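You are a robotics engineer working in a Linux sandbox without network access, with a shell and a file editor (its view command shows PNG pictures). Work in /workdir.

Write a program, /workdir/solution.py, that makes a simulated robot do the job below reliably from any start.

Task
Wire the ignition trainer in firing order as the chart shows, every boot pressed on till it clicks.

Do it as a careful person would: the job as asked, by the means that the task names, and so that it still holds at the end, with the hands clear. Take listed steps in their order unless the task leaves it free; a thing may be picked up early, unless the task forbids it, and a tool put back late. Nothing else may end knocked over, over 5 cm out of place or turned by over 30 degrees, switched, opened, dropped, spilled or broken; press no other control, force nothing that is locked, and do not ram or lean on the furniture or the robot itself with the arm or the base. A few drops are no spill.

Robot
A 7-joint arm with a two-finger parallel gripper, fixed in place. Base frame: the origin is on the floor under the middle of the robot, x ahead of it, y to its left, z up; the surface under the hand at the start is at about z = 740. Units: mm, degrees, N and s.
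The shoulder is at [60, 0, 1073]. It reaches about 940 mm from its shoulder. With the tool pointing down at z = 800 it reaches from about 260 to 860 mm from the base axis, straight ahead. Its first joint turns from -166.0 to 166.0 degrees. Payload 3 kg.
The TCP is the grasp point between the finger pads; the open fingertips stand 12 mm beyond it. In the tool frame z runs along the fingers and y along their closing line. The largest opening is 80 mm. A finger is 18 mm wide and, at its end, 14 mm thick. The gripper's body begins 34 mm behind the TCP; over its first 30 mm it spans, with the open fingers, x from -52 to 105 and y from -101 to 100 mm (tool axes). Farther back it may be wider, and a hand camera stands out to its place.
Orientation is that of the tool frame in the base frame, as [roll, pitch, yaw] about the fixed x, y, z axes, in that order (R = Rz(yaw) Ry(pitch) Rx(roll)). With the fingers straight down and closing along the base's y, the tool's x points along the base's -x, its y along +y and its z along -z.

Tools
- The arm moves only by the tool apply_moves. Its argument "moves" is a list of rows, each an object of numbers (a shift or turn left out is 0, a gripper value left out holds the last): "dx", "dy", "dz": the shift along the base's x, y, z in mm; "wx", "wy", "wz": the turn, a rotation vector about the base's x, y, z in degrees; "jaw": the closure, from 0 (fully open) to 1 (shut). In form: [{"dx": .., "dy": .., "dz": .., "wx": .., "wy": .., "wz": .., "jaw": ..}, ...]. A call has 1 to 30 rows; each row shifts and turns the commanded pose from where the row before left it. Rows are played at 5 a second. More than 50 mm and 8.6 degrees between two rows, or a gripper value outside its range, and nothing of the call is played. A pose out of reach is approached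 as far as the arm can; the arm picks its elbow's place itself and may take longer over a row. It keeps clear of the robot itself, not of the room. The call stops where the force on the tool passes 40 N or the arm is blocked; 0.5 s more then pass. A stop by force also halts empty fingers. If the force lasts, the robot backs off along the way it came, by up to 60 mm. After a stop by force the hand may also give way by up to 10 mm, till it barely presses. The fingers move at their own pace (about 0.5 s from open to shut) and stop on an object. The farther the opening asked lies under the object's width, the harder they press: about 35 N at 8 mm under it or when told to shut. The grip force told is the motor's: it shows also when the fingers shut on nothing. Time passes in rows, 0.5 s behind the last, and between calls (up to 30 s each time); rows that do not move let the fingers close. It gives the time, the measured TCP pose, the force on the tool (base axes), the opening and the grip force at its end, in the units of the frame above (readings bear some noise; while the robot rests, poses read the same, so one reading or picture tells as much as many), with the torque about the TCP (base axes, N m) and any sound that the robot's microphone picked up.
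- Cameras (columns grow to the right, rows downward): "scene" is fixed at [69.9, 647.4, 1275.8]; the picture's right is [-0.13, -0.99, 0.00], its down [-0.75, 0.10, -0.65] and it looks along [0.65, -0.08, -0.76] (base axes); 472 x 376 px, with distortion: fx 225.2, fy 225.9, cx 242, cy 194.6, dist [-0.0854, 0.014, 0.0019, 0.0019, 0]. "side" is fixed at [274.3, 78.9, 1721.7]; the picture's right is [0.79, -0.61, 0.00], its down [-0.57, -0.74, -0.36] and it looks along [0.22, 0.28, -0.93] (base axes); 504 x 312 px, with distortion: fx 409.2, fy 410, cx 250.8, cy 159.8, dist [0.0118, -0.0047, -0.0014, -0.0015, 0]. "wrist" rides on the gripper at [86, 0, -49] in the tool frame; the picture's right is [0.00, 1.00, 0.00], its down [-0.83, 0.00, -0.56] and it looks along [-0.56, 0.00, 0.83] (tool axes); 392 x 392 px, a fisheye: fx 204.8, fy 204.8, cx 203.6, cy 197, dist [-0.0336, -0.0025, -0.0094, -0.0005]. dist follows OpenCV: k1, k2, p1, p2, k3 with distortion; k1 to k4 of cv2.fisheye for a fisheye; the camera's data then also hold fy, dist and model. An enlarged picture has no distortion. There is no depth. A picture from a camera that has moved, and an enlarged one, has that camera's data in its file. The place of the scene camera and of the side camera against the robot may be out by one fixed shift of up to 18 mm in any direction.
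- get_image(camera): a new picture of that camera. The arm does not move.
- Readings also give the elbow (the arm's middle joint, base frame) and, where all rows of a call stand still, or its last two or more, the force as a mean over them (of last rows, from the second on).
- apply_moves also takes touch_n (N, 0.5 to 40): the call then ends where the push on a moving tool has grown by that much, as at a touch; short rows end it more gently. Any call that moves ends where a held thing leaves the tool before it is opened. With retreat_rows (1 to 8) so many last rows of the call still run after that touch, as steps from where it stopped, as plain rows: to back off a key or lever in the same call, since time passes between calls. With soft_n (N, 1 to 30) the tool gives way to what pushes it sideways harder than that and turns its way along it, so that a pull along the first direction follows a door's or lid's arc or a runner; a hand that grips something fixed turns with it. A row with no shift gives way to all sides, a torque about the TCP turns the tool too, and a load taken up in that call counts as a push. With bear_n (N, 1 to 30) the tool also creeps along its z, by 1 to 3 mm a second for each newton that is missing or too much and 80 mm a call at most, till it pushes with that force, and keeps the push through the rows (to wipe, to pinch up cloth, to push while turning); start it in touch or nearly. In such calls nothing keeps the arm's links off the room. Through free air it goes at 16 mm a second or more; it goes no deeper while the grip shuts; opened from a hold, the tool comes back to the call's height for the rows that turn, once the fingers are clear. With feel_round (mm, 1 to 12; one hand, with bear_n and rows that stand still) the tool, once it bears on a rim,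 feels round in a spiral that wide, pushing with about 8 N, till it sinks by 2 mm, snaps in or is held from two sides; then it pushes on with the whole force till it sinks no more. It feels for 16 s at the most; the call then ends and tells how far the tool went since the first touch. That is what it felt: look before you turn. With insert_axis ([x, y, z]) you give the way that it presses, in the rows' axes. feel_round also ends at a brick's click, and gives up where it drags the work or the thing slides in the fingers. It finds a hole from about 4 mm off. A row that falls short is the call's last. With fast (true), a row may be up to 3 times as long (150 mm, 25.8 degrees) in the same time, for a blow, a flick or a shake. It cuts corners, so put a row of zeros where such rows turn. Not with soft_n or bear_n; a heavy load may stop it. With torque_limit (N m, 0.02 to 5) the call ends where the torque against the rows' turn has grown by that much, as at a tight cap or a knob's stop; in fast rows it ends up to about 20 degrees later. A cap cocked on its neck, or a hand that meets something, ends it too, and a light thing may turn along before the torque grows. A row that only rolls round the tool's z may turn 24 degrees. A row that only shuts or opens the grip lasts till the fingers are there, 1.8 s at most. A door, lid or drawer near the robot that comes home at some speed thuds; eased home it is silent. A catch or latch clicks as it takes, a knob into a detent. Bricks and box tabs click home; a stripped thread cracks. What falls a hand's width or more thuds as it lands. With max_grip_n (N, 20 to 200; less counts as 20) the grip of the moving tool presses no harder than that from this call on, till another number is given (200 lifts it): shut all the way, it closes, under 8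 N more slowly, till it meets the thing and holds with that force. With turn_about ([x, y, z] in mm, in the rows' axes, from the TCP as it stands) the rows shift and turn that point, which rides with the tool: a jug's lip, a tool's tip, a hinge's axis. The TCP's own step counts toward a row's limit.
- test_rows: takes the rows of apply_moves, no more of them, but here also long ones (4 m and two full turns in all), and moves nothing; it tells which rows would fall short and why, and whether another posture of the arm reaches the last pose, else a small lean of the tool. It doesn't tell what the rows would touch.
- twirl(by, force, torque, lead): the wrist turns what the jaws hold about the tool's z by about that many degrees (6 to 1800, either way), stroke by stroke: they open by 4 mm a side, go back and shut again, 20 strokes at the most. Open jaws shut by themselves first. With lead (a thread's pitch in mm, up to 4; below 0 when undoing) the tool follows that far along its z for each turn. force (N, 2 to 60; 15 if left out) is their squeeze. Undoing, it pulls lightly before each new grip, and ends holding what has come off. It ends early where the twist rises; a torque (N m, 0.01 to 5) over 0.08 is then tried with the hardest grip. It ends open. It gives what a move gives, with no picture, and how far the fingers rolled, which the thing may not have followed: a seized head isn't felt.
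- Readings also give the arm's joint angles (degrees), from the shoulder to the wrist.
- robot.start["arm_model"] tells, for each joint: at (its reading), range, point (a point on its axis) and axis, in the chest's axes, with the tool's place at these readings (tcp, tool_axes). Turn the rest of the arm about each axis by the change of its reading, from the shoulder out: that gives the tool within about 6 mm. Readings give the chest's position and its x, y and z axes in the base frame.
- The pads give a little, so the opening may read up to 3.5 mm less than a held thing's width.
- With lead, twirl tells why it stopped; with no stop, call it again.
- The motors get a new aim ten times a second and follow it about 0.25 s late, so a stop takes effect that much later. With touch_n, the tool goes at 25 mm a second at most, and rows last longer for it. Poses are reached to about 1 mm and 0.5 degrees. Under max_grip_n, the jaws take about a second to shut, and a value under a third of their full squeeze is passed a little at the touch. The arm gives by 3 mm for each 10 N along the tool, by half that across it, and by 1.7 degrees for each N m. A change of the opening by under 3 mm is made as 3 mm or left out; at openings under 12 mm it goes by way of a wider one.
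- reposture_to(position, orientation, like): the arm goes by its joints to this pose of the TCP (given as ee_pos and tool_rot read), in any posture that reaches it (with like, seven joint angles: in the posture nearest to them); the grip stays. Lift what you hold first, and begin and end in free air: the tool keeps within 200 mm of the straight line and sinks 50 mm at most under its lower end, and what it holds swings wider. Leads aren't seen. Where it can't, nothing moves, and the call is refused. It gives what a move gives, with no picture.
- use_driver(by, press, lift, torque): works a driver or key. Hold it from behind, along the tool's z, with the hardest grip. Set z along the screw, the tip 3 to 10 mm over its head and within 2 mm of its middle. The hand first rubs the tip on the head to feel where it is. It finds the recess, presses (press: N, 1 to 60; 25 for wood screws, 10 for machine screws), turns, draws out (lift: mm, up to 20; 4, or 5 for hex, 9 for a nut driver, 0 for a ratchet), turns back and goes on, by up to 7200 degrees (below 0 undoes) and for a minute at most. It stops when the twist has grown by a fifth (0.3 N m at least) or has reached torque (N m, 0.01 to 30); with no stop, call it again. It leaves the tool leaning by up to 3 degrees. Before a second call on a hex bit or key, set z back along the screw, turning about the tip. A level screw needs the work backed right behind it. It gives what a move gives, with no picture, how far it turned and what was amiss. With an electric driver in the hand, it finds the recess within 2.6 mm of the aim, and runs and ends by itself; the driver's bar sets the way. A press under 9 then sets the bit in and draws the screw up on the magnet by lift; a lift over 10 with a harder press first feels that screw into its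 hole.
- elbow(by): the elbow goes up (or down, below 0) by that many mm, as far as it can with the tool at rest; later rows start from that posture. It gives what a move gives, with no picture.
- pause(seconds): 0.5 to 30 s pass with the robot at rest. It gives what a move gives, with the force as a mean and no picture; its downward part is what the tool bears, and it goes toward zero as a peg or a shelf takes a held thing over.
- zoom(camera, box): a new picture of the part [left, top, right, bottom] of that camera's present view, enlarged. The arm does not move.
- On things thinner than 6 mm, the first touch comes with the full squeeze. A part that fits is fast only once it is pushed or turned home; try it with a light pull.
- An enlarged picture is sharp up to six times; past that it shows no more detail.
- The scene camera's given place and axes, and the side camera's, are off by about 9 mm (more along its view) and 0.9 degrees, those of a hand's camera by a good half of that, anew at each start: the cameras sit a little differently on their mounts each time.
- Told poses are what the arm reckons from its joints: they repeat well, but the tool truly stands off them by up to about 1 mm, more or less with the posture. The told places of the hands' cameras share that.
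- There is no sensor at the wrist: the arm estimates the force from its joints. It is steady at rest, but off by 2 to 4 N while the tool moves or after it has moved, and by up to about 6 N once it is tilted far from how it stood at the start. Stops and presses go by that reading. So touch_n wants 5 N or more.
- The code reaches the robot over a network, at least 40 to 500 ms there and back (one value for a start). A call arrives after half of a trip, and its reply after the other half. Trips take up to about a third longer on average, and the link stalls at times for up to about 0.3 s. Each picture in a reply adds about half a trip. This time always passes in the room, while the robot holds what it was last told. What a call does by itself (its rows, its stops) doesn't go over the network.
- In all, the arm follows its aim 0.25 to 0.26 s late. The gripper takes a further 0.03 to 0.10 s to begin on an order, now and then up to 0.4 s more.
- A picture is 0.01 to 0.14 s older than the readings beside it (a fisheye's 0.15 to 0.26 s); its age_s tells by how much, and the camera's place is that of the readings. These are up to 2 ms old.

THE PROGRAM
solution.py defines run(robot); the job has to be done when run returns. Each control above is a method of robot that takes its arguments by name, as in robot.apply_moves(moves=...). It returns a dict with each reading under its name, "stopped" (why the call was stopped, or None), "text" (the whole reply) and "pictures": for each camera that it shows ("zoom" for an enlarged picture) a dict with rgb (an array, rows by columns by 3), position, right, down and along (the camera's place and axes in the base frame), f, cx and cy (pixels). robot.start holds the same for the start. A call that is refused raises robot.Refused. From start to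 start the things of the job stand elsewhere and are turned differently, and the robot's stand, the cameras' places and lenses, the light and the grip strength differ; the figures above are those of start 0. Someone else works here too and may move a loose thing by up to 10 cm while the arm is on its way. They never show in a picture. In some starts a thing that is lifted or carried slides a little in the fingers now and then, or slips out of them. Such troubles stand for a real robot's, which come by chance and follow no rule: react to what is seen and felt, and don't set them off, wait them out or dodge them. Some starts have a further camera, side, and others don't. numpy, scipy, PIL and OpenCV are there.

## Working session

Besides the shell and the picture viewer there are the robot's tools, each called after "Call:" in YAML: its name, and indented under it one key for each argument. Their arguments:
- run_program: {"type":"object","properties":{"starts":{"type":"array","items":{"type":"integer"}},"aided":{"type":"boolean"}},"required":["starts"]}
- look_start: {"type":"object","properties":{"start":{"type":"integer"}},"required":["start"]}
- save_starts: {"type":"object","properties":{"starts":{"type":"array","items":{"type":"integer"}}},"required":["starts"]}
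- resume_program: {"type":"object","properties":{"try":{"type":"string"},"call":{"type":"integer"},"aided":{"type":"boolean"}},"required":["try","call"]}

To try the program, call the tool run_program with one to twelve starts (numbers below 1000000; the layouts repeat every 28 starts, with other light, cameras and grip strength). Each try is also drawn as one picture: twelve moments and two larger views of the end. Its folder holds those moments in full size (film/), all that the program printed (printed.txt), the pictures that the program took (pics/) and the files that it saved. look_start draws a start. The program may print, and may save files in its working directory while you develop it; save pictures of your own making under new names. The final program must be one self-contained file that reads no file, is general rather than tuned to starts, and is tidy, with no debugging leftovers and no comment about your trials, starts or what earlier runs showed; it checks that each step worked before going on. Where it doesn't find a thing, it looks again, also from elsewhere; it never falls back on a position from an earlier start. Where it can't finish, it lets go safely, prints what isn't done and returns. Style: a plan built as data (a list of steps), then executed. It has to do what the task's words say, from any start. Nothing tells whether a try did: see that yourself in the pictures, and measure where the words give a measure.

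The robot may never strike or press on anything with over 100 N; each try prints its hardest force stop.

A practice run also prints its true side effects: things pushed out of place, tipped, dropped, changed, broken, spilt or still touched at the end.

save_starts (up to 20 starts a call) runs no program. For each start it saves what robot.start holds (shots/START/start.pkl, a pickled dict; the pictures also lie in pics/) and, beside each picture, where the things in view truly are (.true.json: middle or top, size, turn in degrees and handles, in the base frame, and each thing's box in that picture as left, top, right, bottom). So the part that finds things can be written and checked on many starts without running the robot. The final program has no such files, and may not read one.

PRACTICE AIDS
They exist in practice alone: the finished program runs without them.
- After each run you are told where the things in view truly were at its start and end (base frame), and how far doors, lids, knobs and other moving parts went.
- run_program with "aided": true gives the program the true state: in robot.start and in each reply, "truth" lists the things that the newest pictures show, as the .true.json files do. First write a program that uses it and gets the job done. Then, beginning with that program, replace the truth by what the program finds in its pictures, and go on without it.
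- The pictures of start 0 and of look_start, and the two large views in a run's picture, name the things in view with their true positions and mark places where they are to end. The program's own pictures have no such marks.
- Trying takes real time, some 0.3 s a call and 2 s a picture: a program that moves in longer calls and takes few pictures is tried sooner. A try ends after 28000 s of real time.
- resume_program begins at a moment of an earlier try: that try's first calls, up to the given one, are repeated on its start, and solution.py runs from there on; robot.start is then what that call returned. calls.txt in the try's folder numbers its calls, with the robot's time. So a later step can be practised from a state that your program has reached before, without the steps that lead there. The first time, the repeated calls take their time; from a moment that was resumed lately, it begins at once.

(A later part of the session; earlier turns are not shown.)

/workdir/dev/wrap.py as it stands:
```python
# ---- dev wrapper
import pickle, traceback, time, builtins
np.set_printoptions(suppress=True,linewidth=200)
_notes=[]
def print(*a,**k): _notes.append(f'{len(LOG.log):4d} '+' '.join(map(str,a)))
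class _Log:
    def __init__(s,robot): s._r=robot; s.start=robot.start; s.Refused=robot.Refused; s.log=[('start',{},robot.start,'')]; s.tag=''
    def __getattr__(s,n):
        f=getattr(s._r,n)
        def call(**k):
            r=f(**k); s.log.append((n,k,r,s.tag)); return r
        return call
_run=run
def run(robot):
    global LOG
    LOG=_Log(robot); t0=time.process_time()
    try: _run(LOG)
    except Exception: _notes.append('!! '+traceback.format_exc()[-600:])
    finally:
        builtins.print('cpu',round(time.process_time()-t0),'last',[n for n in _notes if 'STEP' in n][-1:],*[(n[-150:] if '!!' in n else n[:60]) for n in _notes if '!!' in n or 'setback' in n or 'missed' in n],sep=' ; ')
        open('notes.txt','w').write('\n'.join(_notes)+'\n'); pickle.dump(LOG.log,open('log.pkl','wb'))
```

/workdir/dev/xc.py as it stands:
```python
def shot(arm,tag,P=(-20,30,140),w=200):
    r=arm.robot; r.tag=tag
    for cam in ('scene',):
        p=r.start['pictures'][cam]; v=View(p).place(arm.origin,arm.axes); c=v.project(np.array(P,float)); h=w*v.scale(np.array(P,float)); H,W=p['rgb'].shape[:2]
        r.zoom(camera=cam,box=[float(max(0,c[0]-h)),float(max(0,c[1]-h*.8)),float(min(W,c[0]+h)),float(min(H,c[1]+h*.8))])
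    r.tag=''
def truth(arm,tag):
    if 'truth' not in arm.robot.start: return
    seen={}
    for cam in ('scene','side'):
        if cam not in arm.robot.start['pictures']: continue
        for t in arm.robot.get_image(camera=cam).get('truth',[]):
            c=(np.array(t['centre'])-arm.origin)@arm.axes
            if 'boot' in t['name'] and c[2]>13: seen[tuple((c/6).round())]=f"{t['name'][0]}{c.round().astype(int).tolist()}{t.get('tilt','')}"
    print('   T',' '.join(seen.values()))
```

View /workdir/view/a.png

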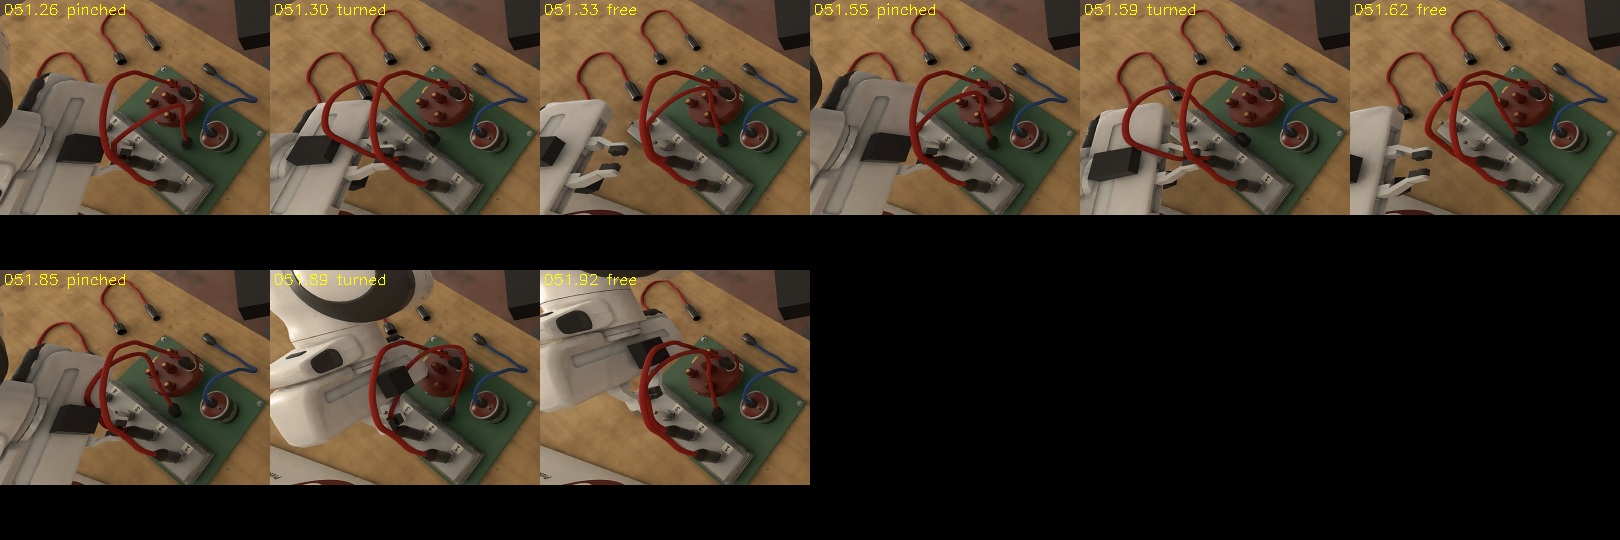

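```bash
cd /workdir; ls; wc -l src/*.py; cat dev/build.sh; cat src/g_hand.py
```

```text
dev
pics
runs
shots
solution.py
src
start0
view
  108 src/a_head.py
  178 src/b_arm.py
   61 src/c_view.py
  138 src/d_trainer.py
  186 src/e_boots.py
   54 src/e_cable.py
   67 src/f_room.py
  136 src/g_hand.py
  179 src/h_seat.py
  186 src/i_job.py
 1293 total
#!/bin/bash
# build.sh [extra.py] : dev build ; build.sh final : clean build
cd /workdir
cat src/[a-z]_*.py > dev/lib.py
if [ "$1" = final ]; then grep -v '# dev$' dev/lib.py > solution.py; else cat dev/lib.py dev/xc.py $@ dev/wrap.py > solution.py; fi
python -c "import ast;ast.parse(open('/workdir/solution.py').read())"
# ---------------------------------------------------------------- taking a boot by its cable

TRAVEL = 340.0       # TCP height that clears the leads' arches and the chart
PINCH = 16.0         # the cable is best pinched this far behind the boot
STANDOFF = 45.0

Grasp = namedtuple("Grasp", "pos rot side reach slant opening")


def travel(arm, pos, rot):
    """Go over the top of everything to a pose."""
    height = max(TRAVEL, pos[2])
    path = [arm.within_reach(np.r_[arm.pos[:2], height], arm.rot)] if arm.pos[2] < height - 20 else []
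    arm.follow(path + [arm.within_reach(np.r_[pos[:2], height], rot)])
    arm.lift_elbow()
    if norm(pos - arm.pos) > 3:
        arm.go(pos, rot, step=25)


def pinches(cable, wanted, firmness):
    """All ways to pinch a cable, which starts at a boot's tail, with what each costs.

    The fingers come from `side`, slanted toward the boot. They may be skewed against the
    cable, which then yields to them. `firmness` weighs the wish to come from `wanted`.
    """
    for index in (4, 5, *range(6, 28, 2)):
        reach, on_table = index * STRIDE, cable[index, 2] < 13
        tangent = unit((cable[index - 3] - cable[index + 3]) * [1, 1, not on_table])
        first = unit(wanted - dot(wanted, tangent) * tangent)
        for roll in range(-120, 121, 10):
            side = turn(tangent * roll) @ first
            for skew in (skew for skew in range(-48, 49, 12) if abs(skew) <= 2 * reach):
                axis, opening = turn(side * skew) @ tangent, round(24 + 22 * np.tan(np.radians(abs(skew))))
                for slant in (45, 52, 38):
                    sine, cosine = np.sin(np.radians(slant)), np.cos(np.radians(slant))
                    x, z = sine * axis + cosine * side, cosine * axis - sine * side
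                    cost = (firmness * abs(roll) + skew ** 2 / 40 + 2 * abs(slant - 45)
                            + 0.8 * reach + 15 * (reach > PINCH + STRIDE))
                    if z[2] < -0.3:
                        yield cost, Grasp(cable[index], np.c_[x, np.cross(z, x), z], side, reach, slant, opening)


def choose_grasp(arm, room, views, cable, wanted, firmness):
    """The cheapest pinch that the arm reaches, leaves the hand room and spares the fitted leads."""
    stubs = [trace(views, boot, 160)[0] for post, boot in room.seated.items()
             if "tower" in post and norm(boot.tail - cable[0]) < 130]
    fitted = np.vstack([np.empty((0, 3))] + stubs)
    others, best, least = np.r_[clutter(views, cable), fitted], None, np.inf
    for cost, grasp in sorted(pinches(cable, wanted, firmness), key=lambda option: option[0]):
        if cost > least:
            break
        tips, jaws = finger_skin(grasp.opening), fingers(grasp.opening)
        shallow = np.clip(0.7 - room.hand_gap(grasp.pos, grasp.rot, tips), 1, None)
        grasp = grasp._replace(pos=grasp.pos + shallow * grasp.side)
        between = np.array([[(-9, 9), (-grasp.opening / 2, grasp.opening / 2), (-25, 12)]])
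        if (shallow > 12.5 or room.hand_gap(grasp.pos, grasp.rot) < 3
                or cable_gap(fitted, grasp.pos, grasp.rot, between) < 1):
            continue
        ready = grasp.pos + STANDOFF * grasp.side
        way = [grasp.pos, (grasp.pos + ready) / 2] + [ready + rise * UP for rise in (0, 25, 50, 100, 150)]
        gap = min(room.hand_gap(way, grasp.rot), room.hand_gap(way[1:], grasp.rot, tips))
        own = cable_gap(cable[round(grasp.reach / STRIDE) + 20:], way, grasp.rot, np.r_[HAND, jaws])
        caught, pushed = (cable_gap(others, way, grasp.rot, boxes) for boxes in (jaws, HAND))
        cost += (5 * max(0, 9 - gap) + 3 * max(0, shallow - 8) + 3 * max(0, 4 - own)
                 + 6 * max(0, -caught) + max(0, 4 - pushed))
        if gap > 3 and cost < least and arm.reaches(grasp.pos, grasp.rot) and arm.reaches(ready, grasp.rot):
            best, least = grasp, cost
            info = round(gap), round(own), round(caught), round(pushed), len(others)  # dev
    if best is None:
        raise Trouble("there is no room to pinch the cable")
    print("  grasp", best.pos.round(), "side", best.side.round(2), "y", best.rot[:, 1].round(2), best.reach, best.slant, best.opening, info, round(least))  # dev
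    return best


def holding(arm):
    return 3 < arm.opening < 9


def pinch(arm, boot, grasp):
    """Go in from the standoff and close; returns the boot as expected in the tool's frame."""
    arm.feel(grasp.pos, grasp.rot)
    arm.open_to(0)
    print("  pinched", arm.opening, (arm.pos - grasp.pos).round(1), arm.force.round(1))  # dev
    if not holding(arm):
        raise Trouble("the fingers did not close on one cable")
    axis = turn([0, grasp.slant, 0]) @ UP
    return boot._replace(tail=grasp.reach * axis, axis=axis)


def look(arm, middle, reach, distance, stances):
    """Pictures of a place, one for each (azimuth, lean) of the hand."""
    arm.open_to(80)
    views = []
    for azimuth, lean in stances:
        rot = tool_axes(azimuth, lean)
        travel(arm, *arm.within_reach(arm.aim(middle, distance, rot), rot))
        views.append(arm.view(middle, reach))
    return views


def take_loose(arm, room, boot, cable, views):
    """Pinch the cable of a boot that lies about, after a last look that it is still there."""
    print("  cable", cable[::4][:5].round().tolist())  # dev
    grasp = choose_grasp(arm, room, views, cable, UP, 1)
    arm.open_to(grasp.opening)
    travel(arm, grasp.pos + STANDOFF * grasp.side, grasp.rot)
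    arm.robot.tag = "close"  # dev
    views = [arm.view(boot.middle, 60)]
    arm.robot.tag = ""  # dev
    fits = [match_edges(views, match_shape(views, boot._replace(kind=kind)), leeway=(4, 0.2)) for kind in LENGTH]
    seen = max(fits, key=lambda fit: fit.merit)
    print("  close", seen.middle.round(1), seen.axis.round(2), [round(float(f.merit), 2) for f in fits])  # dev
    if seen.kind != boot.kind or seen.merit < 0.3 or angle(seen.tail - views[0].at, boot.tail - views[0].at) > 3:
        raise Trouble("the %s boot is not where it was seen" % boot.kind)
    return pinch(arm, boot, grasp)


def take_hanging(arm, room, step, turned):
    """Pinch the free end of a lead whose other end is seated."""
    anchor = room.seated[step.partner]
    arm.robot.tag = "arch"  # dev
    stances = np.array([(395, 12), (360, 12), (325, 12), (350, -15)]) + [turned, 0]
    views = look(arm, anchor.tail + [20, -45, 10], 145, 290, stances)
    arm.robot.tag = ""  # dev
    cable, showing = trace(views, anchor)
    cable = cable[::-1]
    boot = match_shape(views, Boot(step.kind, step.colour, cable[0], unit(cable[0] - cable[3]), 0))
    print("  arch", cable[0].round(), round(azimuth_of(cable[37] - cable[-1]) % 360), showing.mean().round(2), "off", norm(boot.tail - cable[0]).round(), round(boot.merit, 2))  # dev
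    if showing.mean() < 0.7 or boot.merit < 0.35 or norm(boot.tail - cable[0]) > 18 or room.clearance(cable[0]) < 0:
        raise Trouble("the lead could not be followed to its free end")
    grasp = choose_grasp(arm, room, views, cable, heading(0), 0.25)
    arm.open_to(grasp.opening)
    travel(arm, grasp.pos + STANDOFF * grasp.side, grasp.rot)
    return pinch(arm, boot, grasp)
```

```bash
cd /workdir; cat src/h_seat.py src/i_job.py; cat dev/x10.py; cat dev/r89.py | head -50
```

```text
# ---------------------------------------------------------------- seating a boot

ENGAGE = {"short": 4.0, "long": 9.0}     # how far a boot slips on before it resists
DEPTH = {"short": 12.0, "long": 25.5}    # how far a seated boot's mouth is under the post's top
OVER = {"short": 30.0, "long": 150.0}    # how far over its post a boot arrives
SLACK = {"short": 20.5, "long": 25.0}    # a boot farther than this from the TCP is pinched anew
BOW = {"short": 5.5, "long": 3.0}        # a cable that gives more than this under the push is about to buckle
PUSH = 36.0                              # the hardest push on a boot, in newtons


def in_world(arm, held):
    return held._replace(tail=arm.pos + arm.rot @ held.tail, axis=arm.rot @ held.axis)


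def measure_held(arm, held, post=None):
    """See how the boot hangs in the fingers, or stands on `post` below them."""
    if not holding(arm):
        raise Trouble("the cable slipped out")
    boot, length = in_world(arm, held), LENGTH[held.kind]
    pivot, slides = (arm.pos, np.arange(-12, 28, 3.0)) if post is None else (post, np.arange(-6, 7, 2.0))
    reach = dot(boot.tail - pivot, boot.axis)
    arm.robot.tag = "held"  # dev
    view = arm.view(boot.middle, 45 + norm(held.tail) / 5)
    arm.robot.tag = ""  # dev
    swings = np.arange(-24, 25, 4.0)
    tries = grid(swings, swings[2:-2], slides)
    axes = turn(tries[:, :2] @ [arm.rot[:, 1], np.cross(boot.axis, arm.rot[:, 1])]) @ boot.axis
    tails = boot.tail + reach * (axes - boot.axis) + tries[:, 2:] * axes
    middles, cables = tails + axes * length / 2, tails + np.linspace(0.1, 0.5, 5)[:, None, None] * (arm.pos - tails)
    rough = (boot_score([view], boot)(middles, axes) - 0.002 * norm(tries)
             + 0.2 * view.sample(view.cable[boot.colour], cables, 0.7).mean(0))
    edges, play = edge_score(view, boot), 12 + reach / 4 if post is None else 2

    def score(middles, axes):
        stray = np.maximum(norm(np.cross(pivot - middles, axes)) - play, 0)
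        return edges(middles, axes) - 0.03 * stray - 0.002 * angle(axes, boot.axis)

    # One picture tells distance poorly, so the best guess at each distance is refined.
    order, fits = np.argsort(-rough), []
    for i in order[np.sort(np.unique(norm(middles - view.at)[order] // 3, return_index=True)[1])[:12]]:
        guess = boot._replace(tail=tails[i], axis=axes[i])
        fits.append(changed(guess, *climb(lambda x: score(*nudged(guess, x)), np.zeros(5), [2, 2, 2, 0.1, 0.1])))
    best = max(fits, key=lambda fit: fit.merit)
    boot = match_edges([view], best, leeway=(2, 0.1), reaches=(1.0, 0.6))
    held = boot._replace(tail=(boot.tail - arm.pos) @ arm.rot, axis=boot.axis @ arm.rot)
    print("  held", held.tail.round(1), held.axis.round(2), round(best.merit, 2), boot.mouth.round(1), round(angle(boot.axis, -UP)))  # dev
    if best.merit < 0.3 and post is not None:
        return measure_held(arm, held)
    if best.merit < 0.3:
        raise Trouble("the boot does not show below the fingers")
    return held


def upright(held, azimuth, tilt=(0, 0)):
    """Tool axes that hang the held boot mouth down, the hand toward `azimuth`.

    `tilt` leans the cable to the hand's front side and toward the hand; a lead that hangs
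    in the fingers turns like a weathervane to where its cable leans.
    """
    rot = tool_axes(azimuth, 45)
    lean = turn(tilt[0] * heading(azimuth) + tilt[1] * heading(azimuth + 90))
    return lean @ turn(swing(rot @ held.axis, -UP)) @ rot


def mouth_at(held, place, rot):
    return place - rot @ held.mouth, rot


def on_post(arm, held, top):
    boot = in_world(arm, held)
    return norm(np.cross(top - boot.mouth, boot.axis)) < 7


def press(arm, held, top, give):
    """Slip the boot over its post, stand it straight and push: "clicked", "missed" or "stalled".

    It stalls when the push is at its hardest, or the cable has given by more than `give`.
    """
    if not on_post(arm, held, top):
        return "missed"
    boot, start, outcome = in_world(arm, held), arm.pos, None
    engaged = top - ENGAGE[held.kind] * UP - boot.mouth
    asked = engaged + (boot.mouth - boot.tail) * [1, 1, 0] - 2 * UP
    arm.play(arm.rows([(start + engaged, arm.rot), (start + asked, arm.rot)], 2.5) + [STILL] * 2)
    while outcome is None:
        depth, push = top[2] - in_world(arm, held).mouth[2], arm.force[2]
        print("   ", round(depth, 1), arm.force.round(1), arm.opening, arm.reply.get("heard", ""))  # dev
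        if "snap" in str(arm.reply.get("heard")):
            outcome = "clicked"
        elif depth < ENGAGE[held.kind] and (push > 22 or arm.reply["stopped"]):
            outcome = "missed"
        elif push > PUSH or arm.reply["stopped"] or depth > DEPTH[held.kind] + give:
            outcome = "stalled"
        else:
            step = -(3.0 if push < 22 else 1.5) * UP
            arm.play([(step / 2, np.zeros(3))] * 2 + [STILL] * 2)
            asked = asked + step
    if not arm.reply["stopped"]:
        arm.play([((arm.pos - start - asked) * UP / 2, np.zeros(3))] * 2)
    return outcome


def hover(arm, held, top, rot):
    """Bring the boot's mouth to just over a post, by sight."""
    for height in (20, 9, 9, 9, 9):
        arm.follow([mouth_at(held, top + height * UP, rot)], step=10)
        held = measure_held(arm, held)
        if height < 10 and norm(in_world(arm, held).mouth - top - height * UP) < 2.5:
            arm.follow([mouth_at(held, top + 3 * UP, rot)], step=3)
            return held
    raise Trouble("the boot does not hold still in the fingers")


def standing(arm, held, top, depth):
    """The held boot as it would stand on its post, with its mouth `depth` under the top."""
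    tail = top + (LENGTH[held.kind] - depth) * UP
    return held._replace(tail=(tail - arm.pos) @ arm.rot, axis=-UP @ arm.rot)


def shorten(arm, held, top, depth):
    """With the boot hung on its post, let the fingers glide down the cable and pinch it again."""
    shot(arm, "hung")  # dev
    arm.open_to(14)
    for rise in (8, 0):
        arm.go(top + (LENGTH[held.kind] - depth + PINCH + rise) * UP, step=8)
    arm.open_to(0)
    shot(arm, "slid")  # dev
    return measure_held(arm, standing(arm, held, top, depth), top)


def working_axes(arm, held, step, tilt):
    """The tool axes nearest to the step's azimuth with which the arm reaches the post."""
    places = POSTS[step.post] + np.outer([-DEPTH[held.kind], OVER[held.kind]], UP)
    for azimuth in range(step.azimuth, 310, -5):
        rot = upright(held, azimuth, tilt)
        if all(arm.reaches(*mouth_at(held, place, rot), margin=20) for place in places):
            print("  azimuth", azimuth)  # dev
            return azimuth, rot
    raise Trouble("the arm does not reach %s" % step.post)


def seat(arm, held, step, tilt):
    """Put the held boot on its post and press it home; each further go is from a little to one side."""
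    top, engage, depth = POSTS[step.post], ENGAGE[held.kind], DEPTH[held.kind]
    for aside in (0, -5, 5):
        held = measure_held(arm, held)
        _, rot = working_axes(arm, held, step._replace(azimuth=step.azimuth + aside), tilt)
        held = hover(arm, held, top, rot)
        if norm(held.tail) > SLACK[held.kind]:
            arm.follow([mouth_at(held, top - (engage + 2) * UP, arm.rot)], step=3)
            held = shorten(arm, held, top, engage)
        outcome = press(arm, held, top, BOW[held.kind])
        if outcome != "clicked": print("  missed", outcome); shot(arm, "missed")  # dev
        if outcome == "stalled":
            # A boot that is nearly home needs a stiffer hold, right over it.
            with suppress(Trouble):
                held = measure_held(arm, standing(arm, held, top, depth - 3), top)
                if on_post(arm, held, top):
                    held = shorten(arm, held, top, depth - 3)
                    outcome = press(arm, held, top, 10)
        if outcome == "clicked":
            return
        arm.go(arm.pos + (depth + 20) * UP, step=10)
    raise Trouble("the boot did not click")


def bend_forward(arm):
    """Kink the cable over its seated boot, so that the lead arches toward the cap."""
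    arm.open_to(26)
    start = arm.pos + 8 * UP
    arm.follow([(start, arm.rot), (start + 20 * heading(262), arm.rot), (start, arm.rot)], step=4)


def let_go(arm, distance):
    """Open a little and back the fingers off the cable."""
    arm.open_to(max(18, arm.opening))
    arm.feel(*arm.within_reach(arm.pos - distance * arm.rot[:, 2], arm.rot))


# ---------------------------------------------------------------- the job

# `partner` is the post at the lead's other end, `azimuth` the side from which the hand works.
# It works from the right, so the leads are fitted from left to right.
Step = namedtuple("Step", "post kind colour partner azimuth")

PLAN = [
    Step("plug 1", "long", "red", "tower 1", 395),
    Step("tower 1", "short", "red", "plug 1", 390),
    Step("plug 2", "long", "red", "tower 2", 395),
    Step("tower 2", "short", "red", "plug 2", 385),
    Step("plug 3", "long", "red", "tower 3", 395),
    Step("tower 3", "short", "red", "plug 3", 358),
    Step("middle tower", "short", "blue", "coil", 378),
    Step("plug 4", "long", "red", "tower 4", 395),
    Step("tower 4", "short", "red", "plug 4", 342),
]

CARRY = 400.0        # TCP height at which a dangling lead clears the arches
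PATIENCE = 6         # the job is given up when one step has been tried so often

# Where loose boots are looked for: middle, half width, half depth and height.
AREAS = {"left": ((-290, 30), 160, 260, 20), "right": ((250, 10), 160, 260, 20),
         "front": ((0, -120), 200, 80, 20), "trainer": ((-20, 40), 210, 200, 170)}


def survey(arm, room, area, colour, turned):
    """The boots that lie in one area, and the pictures that show them."""
    (x, y), wide, deep, high = AREAS[area]
    middle = np.array([x, y, 0.0])
    home = azimuth_of(-arm.origin @ arm.axes - middle) + turned
    arm.robot.tag = "survey"  # dev
    views = look(arm, middle, max(wide, deep), 450, [(home + side, 0) for side in (-65, 0, 65)])
    arm.robot.tag = ""  # dev
    places = middle + grid(np.arange(-wide, wide, 4.0), np.arange(-deep, deep, 4.0), np.arange(10, high, 6.0))
    boots = [boot for boot in find_boots(views, room, places, colour) if boot.merit > 0.38]
    for b in boots: print("  seen", b.kind, b.middle.round(), b.axis.round(2), round(b.merit, 2))  # dev
    return boots, views


def find_loose(arm, room, step, setbacks):
    """A loose boot for this step, the start of its cable, and the pictures that show them."""
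    areas = ["left", "right"] if POSTS[step.post][0] < 0 else ["right", "left"]
    areas = ["front", "trainer"] if step.colour == "blue" else ["trainer"] * (setbacks > 0) + areas
    for area in areas:
        boots, views = survey(arm, room, area, step.colour, turning(setbacks))
        for boot in (boot for boot in boots if boot.kind == step.kind):
            cable, showing = trace(views, boot, 120)
            print("  showing", showing[:15].mean().round(2))  # dev
            if showing[:15].mean() > 0.5:
                return boot, cable, views
    raise Trouble("no loose %s boot was found" % step.kind)


def turning(setbacks):
    """After a setback, things are looked at from other sides."""
    return (0, -20, 20)[setbacks % 3]


def route(arm, room, held, step):
    """The way from where the boot was pinched to over its post, and the boot's tilt there."""
    top, boot = POSTS[step.post], in_world(arm, held)
    over = top + OVER[held.kind] * UP
    if step.partner in room.seated or step.colour == "blue":
        azimuth, rot = working_axes(arm, held, step, (0, 0))
        if boot.mouth[1] < -70:
            way = [(np.r_[arm.pos[0], -125, 110], arm.rot), (np.array([80, -100, 200.0]), tool_axes(360))]
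        else:
            way = [(arm.pos + max(0, top[2] + 25 - boot.mouth[2]) * UP, arm.rot)]
        return way + [mouth_at(held, over + 65 * heading(azimuth) * (step.colour == "blue"), rot)], (0, 0)
    # The dangling end has to come down between the plugs and the cap; leads from the left curl away from there.
    tilt = (11, 8) if arm.pos[0] < 0 else (12, 4)
    azimuth, rot = working_axes(arm, held, step, tilt)
    inward, beside = np.r_[arm.pos[0], max(arm.pos[1], -60), 320], np.r_[arm.pos[0], 20, CARRY]
    sways = [arm.within_reach(beside, upright(held, azimuth, (lean, 0))) for lean in range(55, 14, -5)]
    way = [(arm.pos + 100 * UP, arm.rot), (inward, arm.rot), (beside, upright(held, azimuth, (4, -12))),
           next((pose for pose in sways if arm.reaches(*pose, margin=10)), sways[-1]),
           (beside, rot), (np.r_[top[:2], CARRY], rot)]
    print("  sway", [arm.reaches(*pose, margin=10) for pose in sways].count(True))  # dev
    return [arm.within_reach(*pose) for pose in way] + [mouth_at(held, over, rot)], tilt


def put_back(arm, passed):
    """Carry the held boot back through the poses that it passed, to where it was pinched."""
    (pos, rot), *way = passed
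    above = np.r_[arm.pos[:2], max(arm.pos[2], passed[-1][0][2])]
    arm.follow([(above, arm.rot)] + way[::-1] + [(pos + 30 * UP, rot)], step=15)
    arm.feel(pos + 5 * UP, rot)


def connect(arm, room, step, setbacks):
    """Take the boot, bring it to its post and seat it; put it back if that fails."""
    if step.partner in room.seated:
        held = take_hanging(arm, room, step, turning(setbacks))
    else:
        held = take_loose(arm, room, *find_loose(arm, room, step, setbacks))
    shot(arm, "pinched")  # dev
    top, passed = POSTS[step.post], [(arm.pos, arm.rot)]
    try:
        way, tilt = route(arm, room, held, step)
        for pose in way:
            arm.follow([pose], step=20)
            passed.append(pose)
            if not holding(arm):
                raise Trouble("the cable slipped out")
        truth(arm, "")  # dev
        seat(arm, held, step, tilt)
    except Trouble as trouble:  # dev
        print("trouble:", trouble); shot(arm, "trouble")  # dev
        if holding(arm): put_back(arm, passed)  # dev
        raise  # dev
    except Trouble:
        if holding(arm):
            put_back(arm, passed)
        raise
    shot(arm, "pressed " + step.post)  # dev
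    room.seated[step.post] = Boot(step.kind, step.colour, top + (LENGTH[step.kind] - DEPTH[step.kind]) * UP, -UP, 1)
    if step.colour == "red" and step.partner not in room.seated:
        bend_forward(arm)
    let_go(arm, 50 if step.kind == "long" else 130)


def inspect(arm, room):
    """Look at the posts whose boots clicked, and forget those that are bare or whose boot has risen."""
    arm.robot.tag = "inspect"  # dev
    views = look(arm, np.array([-20, 50, 110.0]), 135, 300, [(azimuth, 5) for azimuth in (200, 250, 290, 340)])
    arm.robot.tag = ""  # dev
    covers = [np.max([view.rubber, *view.cable.values()], 0) for view in views]
    for post, boot in list(room.seated.items()):
        spot = POSTS[post] + 2 * heading(np.arange(0, 360, 60))
        covered = sorted(view.sample(cover, spot, 1).mean() for view, cover in zip(views, covers))
        rise = (match_edges(views, boot).middle - boot.middle)[2]
        print("  inspect", post, np.round(covered, 1), round(rise, 1))  # dev
        if covered[1] < 0.35 or rise > 5:
            del room.seated[post]


def undone(room):
    return [step for step in PLAN if step.post not in room.seated]


def wire(arm, room):
    """Work through the plan till every boot is seen on its post."""
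    tries = Counter()
    for _ in range(3 * PATIENCE):
        try:
            if tries:
                let_go(arm, 100)
                inspect(arm, room)
            for step in undone(room):
                print("STEP", step.post)  # dev
                tries[step] += 1
                connect(arm, room, step, tries[step] - 1)
                travel(arm, *arm.within_reach(np.r_[arm.pos[:2], TRAVEL], arm.rot)); shot(arm, "done " + step.post); truth(arm, step.post)  # dev
            inspect(arm, room)
            if not undone(room):
                return
        except (Trouble, arm.robot.Refused) as trouble:
            print("setback:", trouble)
        if any(tries[step] >= PATIENCE for step in undone(room)):
            break
    with suppress(Trouble, arm.robot.Refused):
        let_go(arm, 100)
        travel(arm, *arm.within_reach(np.r_[arm.pos[:2], TRAVEL], arm.rot))


def run(robot):
    left = PLAN
    for turned in (0, -15, 15):
        try:
            arm = Arm(robot)
            arm.open_to(80)
            find_board(arm, turned)
            calibrate(arm, turned)
            room = Room(find_chart(arm))
        except (Trouble, robot.Refused) as trouble:
            print("setback:", trouble)
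            continue
        wire(arm, room)
        left = undone(room)
        break
    if left:
        print("Not done: no boot is seated on", ", ".join(step.post for step in left))
    else:
        print("All nine boots clicked and were seen on their posts.")
    print("!! left", [step.post for step in left])  # dev
def arch(arm,room,step):
    anchor=room.seated[step.partner]; arm.robot.tag='arch'
    views = look(arm, anchor.tail + [20, -45, 10], 145, 290, np.array([(395, 12), (360, 12), (325, 12), (350, -15)]))
    arm.robot.tag=''
    cable, showing = trace(views, anchor)
    print('arch',round(azimuth_of(cable[50]-cable[0])%360),cable[::10].round().tolist(),cable[-1].round())
    try: choose_grasp(arm, room, views, cable[::-1], heading(0), 0.25)
    except Trouble as e: print(e)
    return cable
def run(robot):
    arm,room=resumed(robot,3); step=PLAN[3]
    cable=arch(arm,room,step)
    for k in range(3):
        P=cable[5]; a0=395; tail=cable[0]+4*UP
        want=unit(UP+0.3*heading(325))
        sw=48*unit(swing(cable[12]-cable[0],want)); print('swing',sw,norm(sw))
        rot=tool_axes(a0,26)
        arm.open_to(26)
        travel(arm,P+STANDOFF*heading(a0),rot)
        arm.feel(P,rot); arm.open_to(0); print(arm.opening,arm.force); shot(arm,'pinched')
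        for f in (0.33,0.67,1):
            arm.follow([(tail+turn(sw*f)@(P-tail),turn(sw*f)@rot)]); print(arm.opening,arm.force,arm.reply.get('heard'),room.hand_gap(arm.pos,arm.rot))
        shot(arm,'turned')
        let_go(arm,50); shot(arm,'free')
        cable=arch(arm,room,step)
def resumed(robot,seated):
    now=dict(robot.start)
    pics={c:robot.get_image(camera=c)['pictures'][c] for c in ['scene', 'wrist', 'side']}
    robot.start=dict(now,pictures=pics,**{'arm_model': {'at': [76.57, -23.19, 29.47, 144.26, 13.4, 56.84, 96.61], 'range': [[-164.0, 164.0], [-99.0, 99.0], [-164.0, 164.0], [6.0, 174.0], [-164.0, 164.0], [-33.0, 179.0], [-209.0, 119.0]], 'point': [[60.0, 0.0, 0.0], [60.0, 0.0, 0.0], [31.1, -121.0, 290.5], [7.0, -47.4, 318.8], [-54.2, 313.5, 176.4], [-54.2, 313.5, 176.4], [-64.4, 401.1, 69.5]], 'axis': [[0.0, 0.0, 1.0], [-0.9727, 0.2322, 0.0], [-0.0914, -0.383, 0.9192], [-0.9518, -0.2377, -0.1937], [-0.0967, 0.8322, -0.5459], [-0.9934, -0.1151, 0.0005], [-0.0007, 0.0012, -1.0]], 'slides': [False, False, False, False, False, False, False], 'tcp': [-64.4, 401.2, -30.5], 'tool_axes': [[-1.0, 0.0001, 0.0007], [0.0001, 1.0, 0.0012], [-0.0007, 0.0012, -1.0]]}, 'tool_rot': [179.9, 0.0, 180.0], 'chest position': [-0.1, 0.1, 1072.9]})
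    arm=Arm(robot); arm.reply=robot.pause(seconds=0.5)
    arm.origin,arm.axes,arm.mount,arm.gain=map(np.array,[[288.5454675491433, 401.67477661333976, 740.9832777675791], [[0.706769862155354, 0.7074435397605251, 0.0], [-0.7074435397605251, 0.706769862155354, 0.0], [0.0, 0.0, 1.0]], [-1.6633900588890034, -1.8790269888007998, -0.42901348546396906, -0.4167234581404077, -0.042126409029542754, 0.24571190543922958], [1.0369970798492432, 1.1611732244491577, 1.27512526512146]])
    room=Room(np.array([77.0, 257.0, 15.0]))
    for step in PLAN[:seated]: room.seated[step.post]=Boot(step.kind,step.colour,POSTS[step.post]+(LENGTH[step.kind]-DEPTH[step.kind])*UP,-UP,1)
    return arm,room
def shot2(arm,tag,P,w=260):
    r=arm.robot; r.tag=tag
    for cam in r.start['pictures']:
        if cam=='wrist': continue
        p=r.start['pictures'][cam]; v=View(p).place(arm.origin,arm.axes); c=v.project(np.array(P,float)); h=w*v.scale(np.array(P,float)); H,W=p['rgb'].shape[:2]
        c=np.clip(c,20,[W-20,H-20])
        r.zoom(camera=cam,box=[float(max(0,c[0]-h)),float(max(0,c[1]-h)),float(min(W,c[0]+h)),float(min(H,c[1]+h))])
    r.zoom(camera='wrist',box=[65.,60.,340.,335.])
    r.tag=''
```

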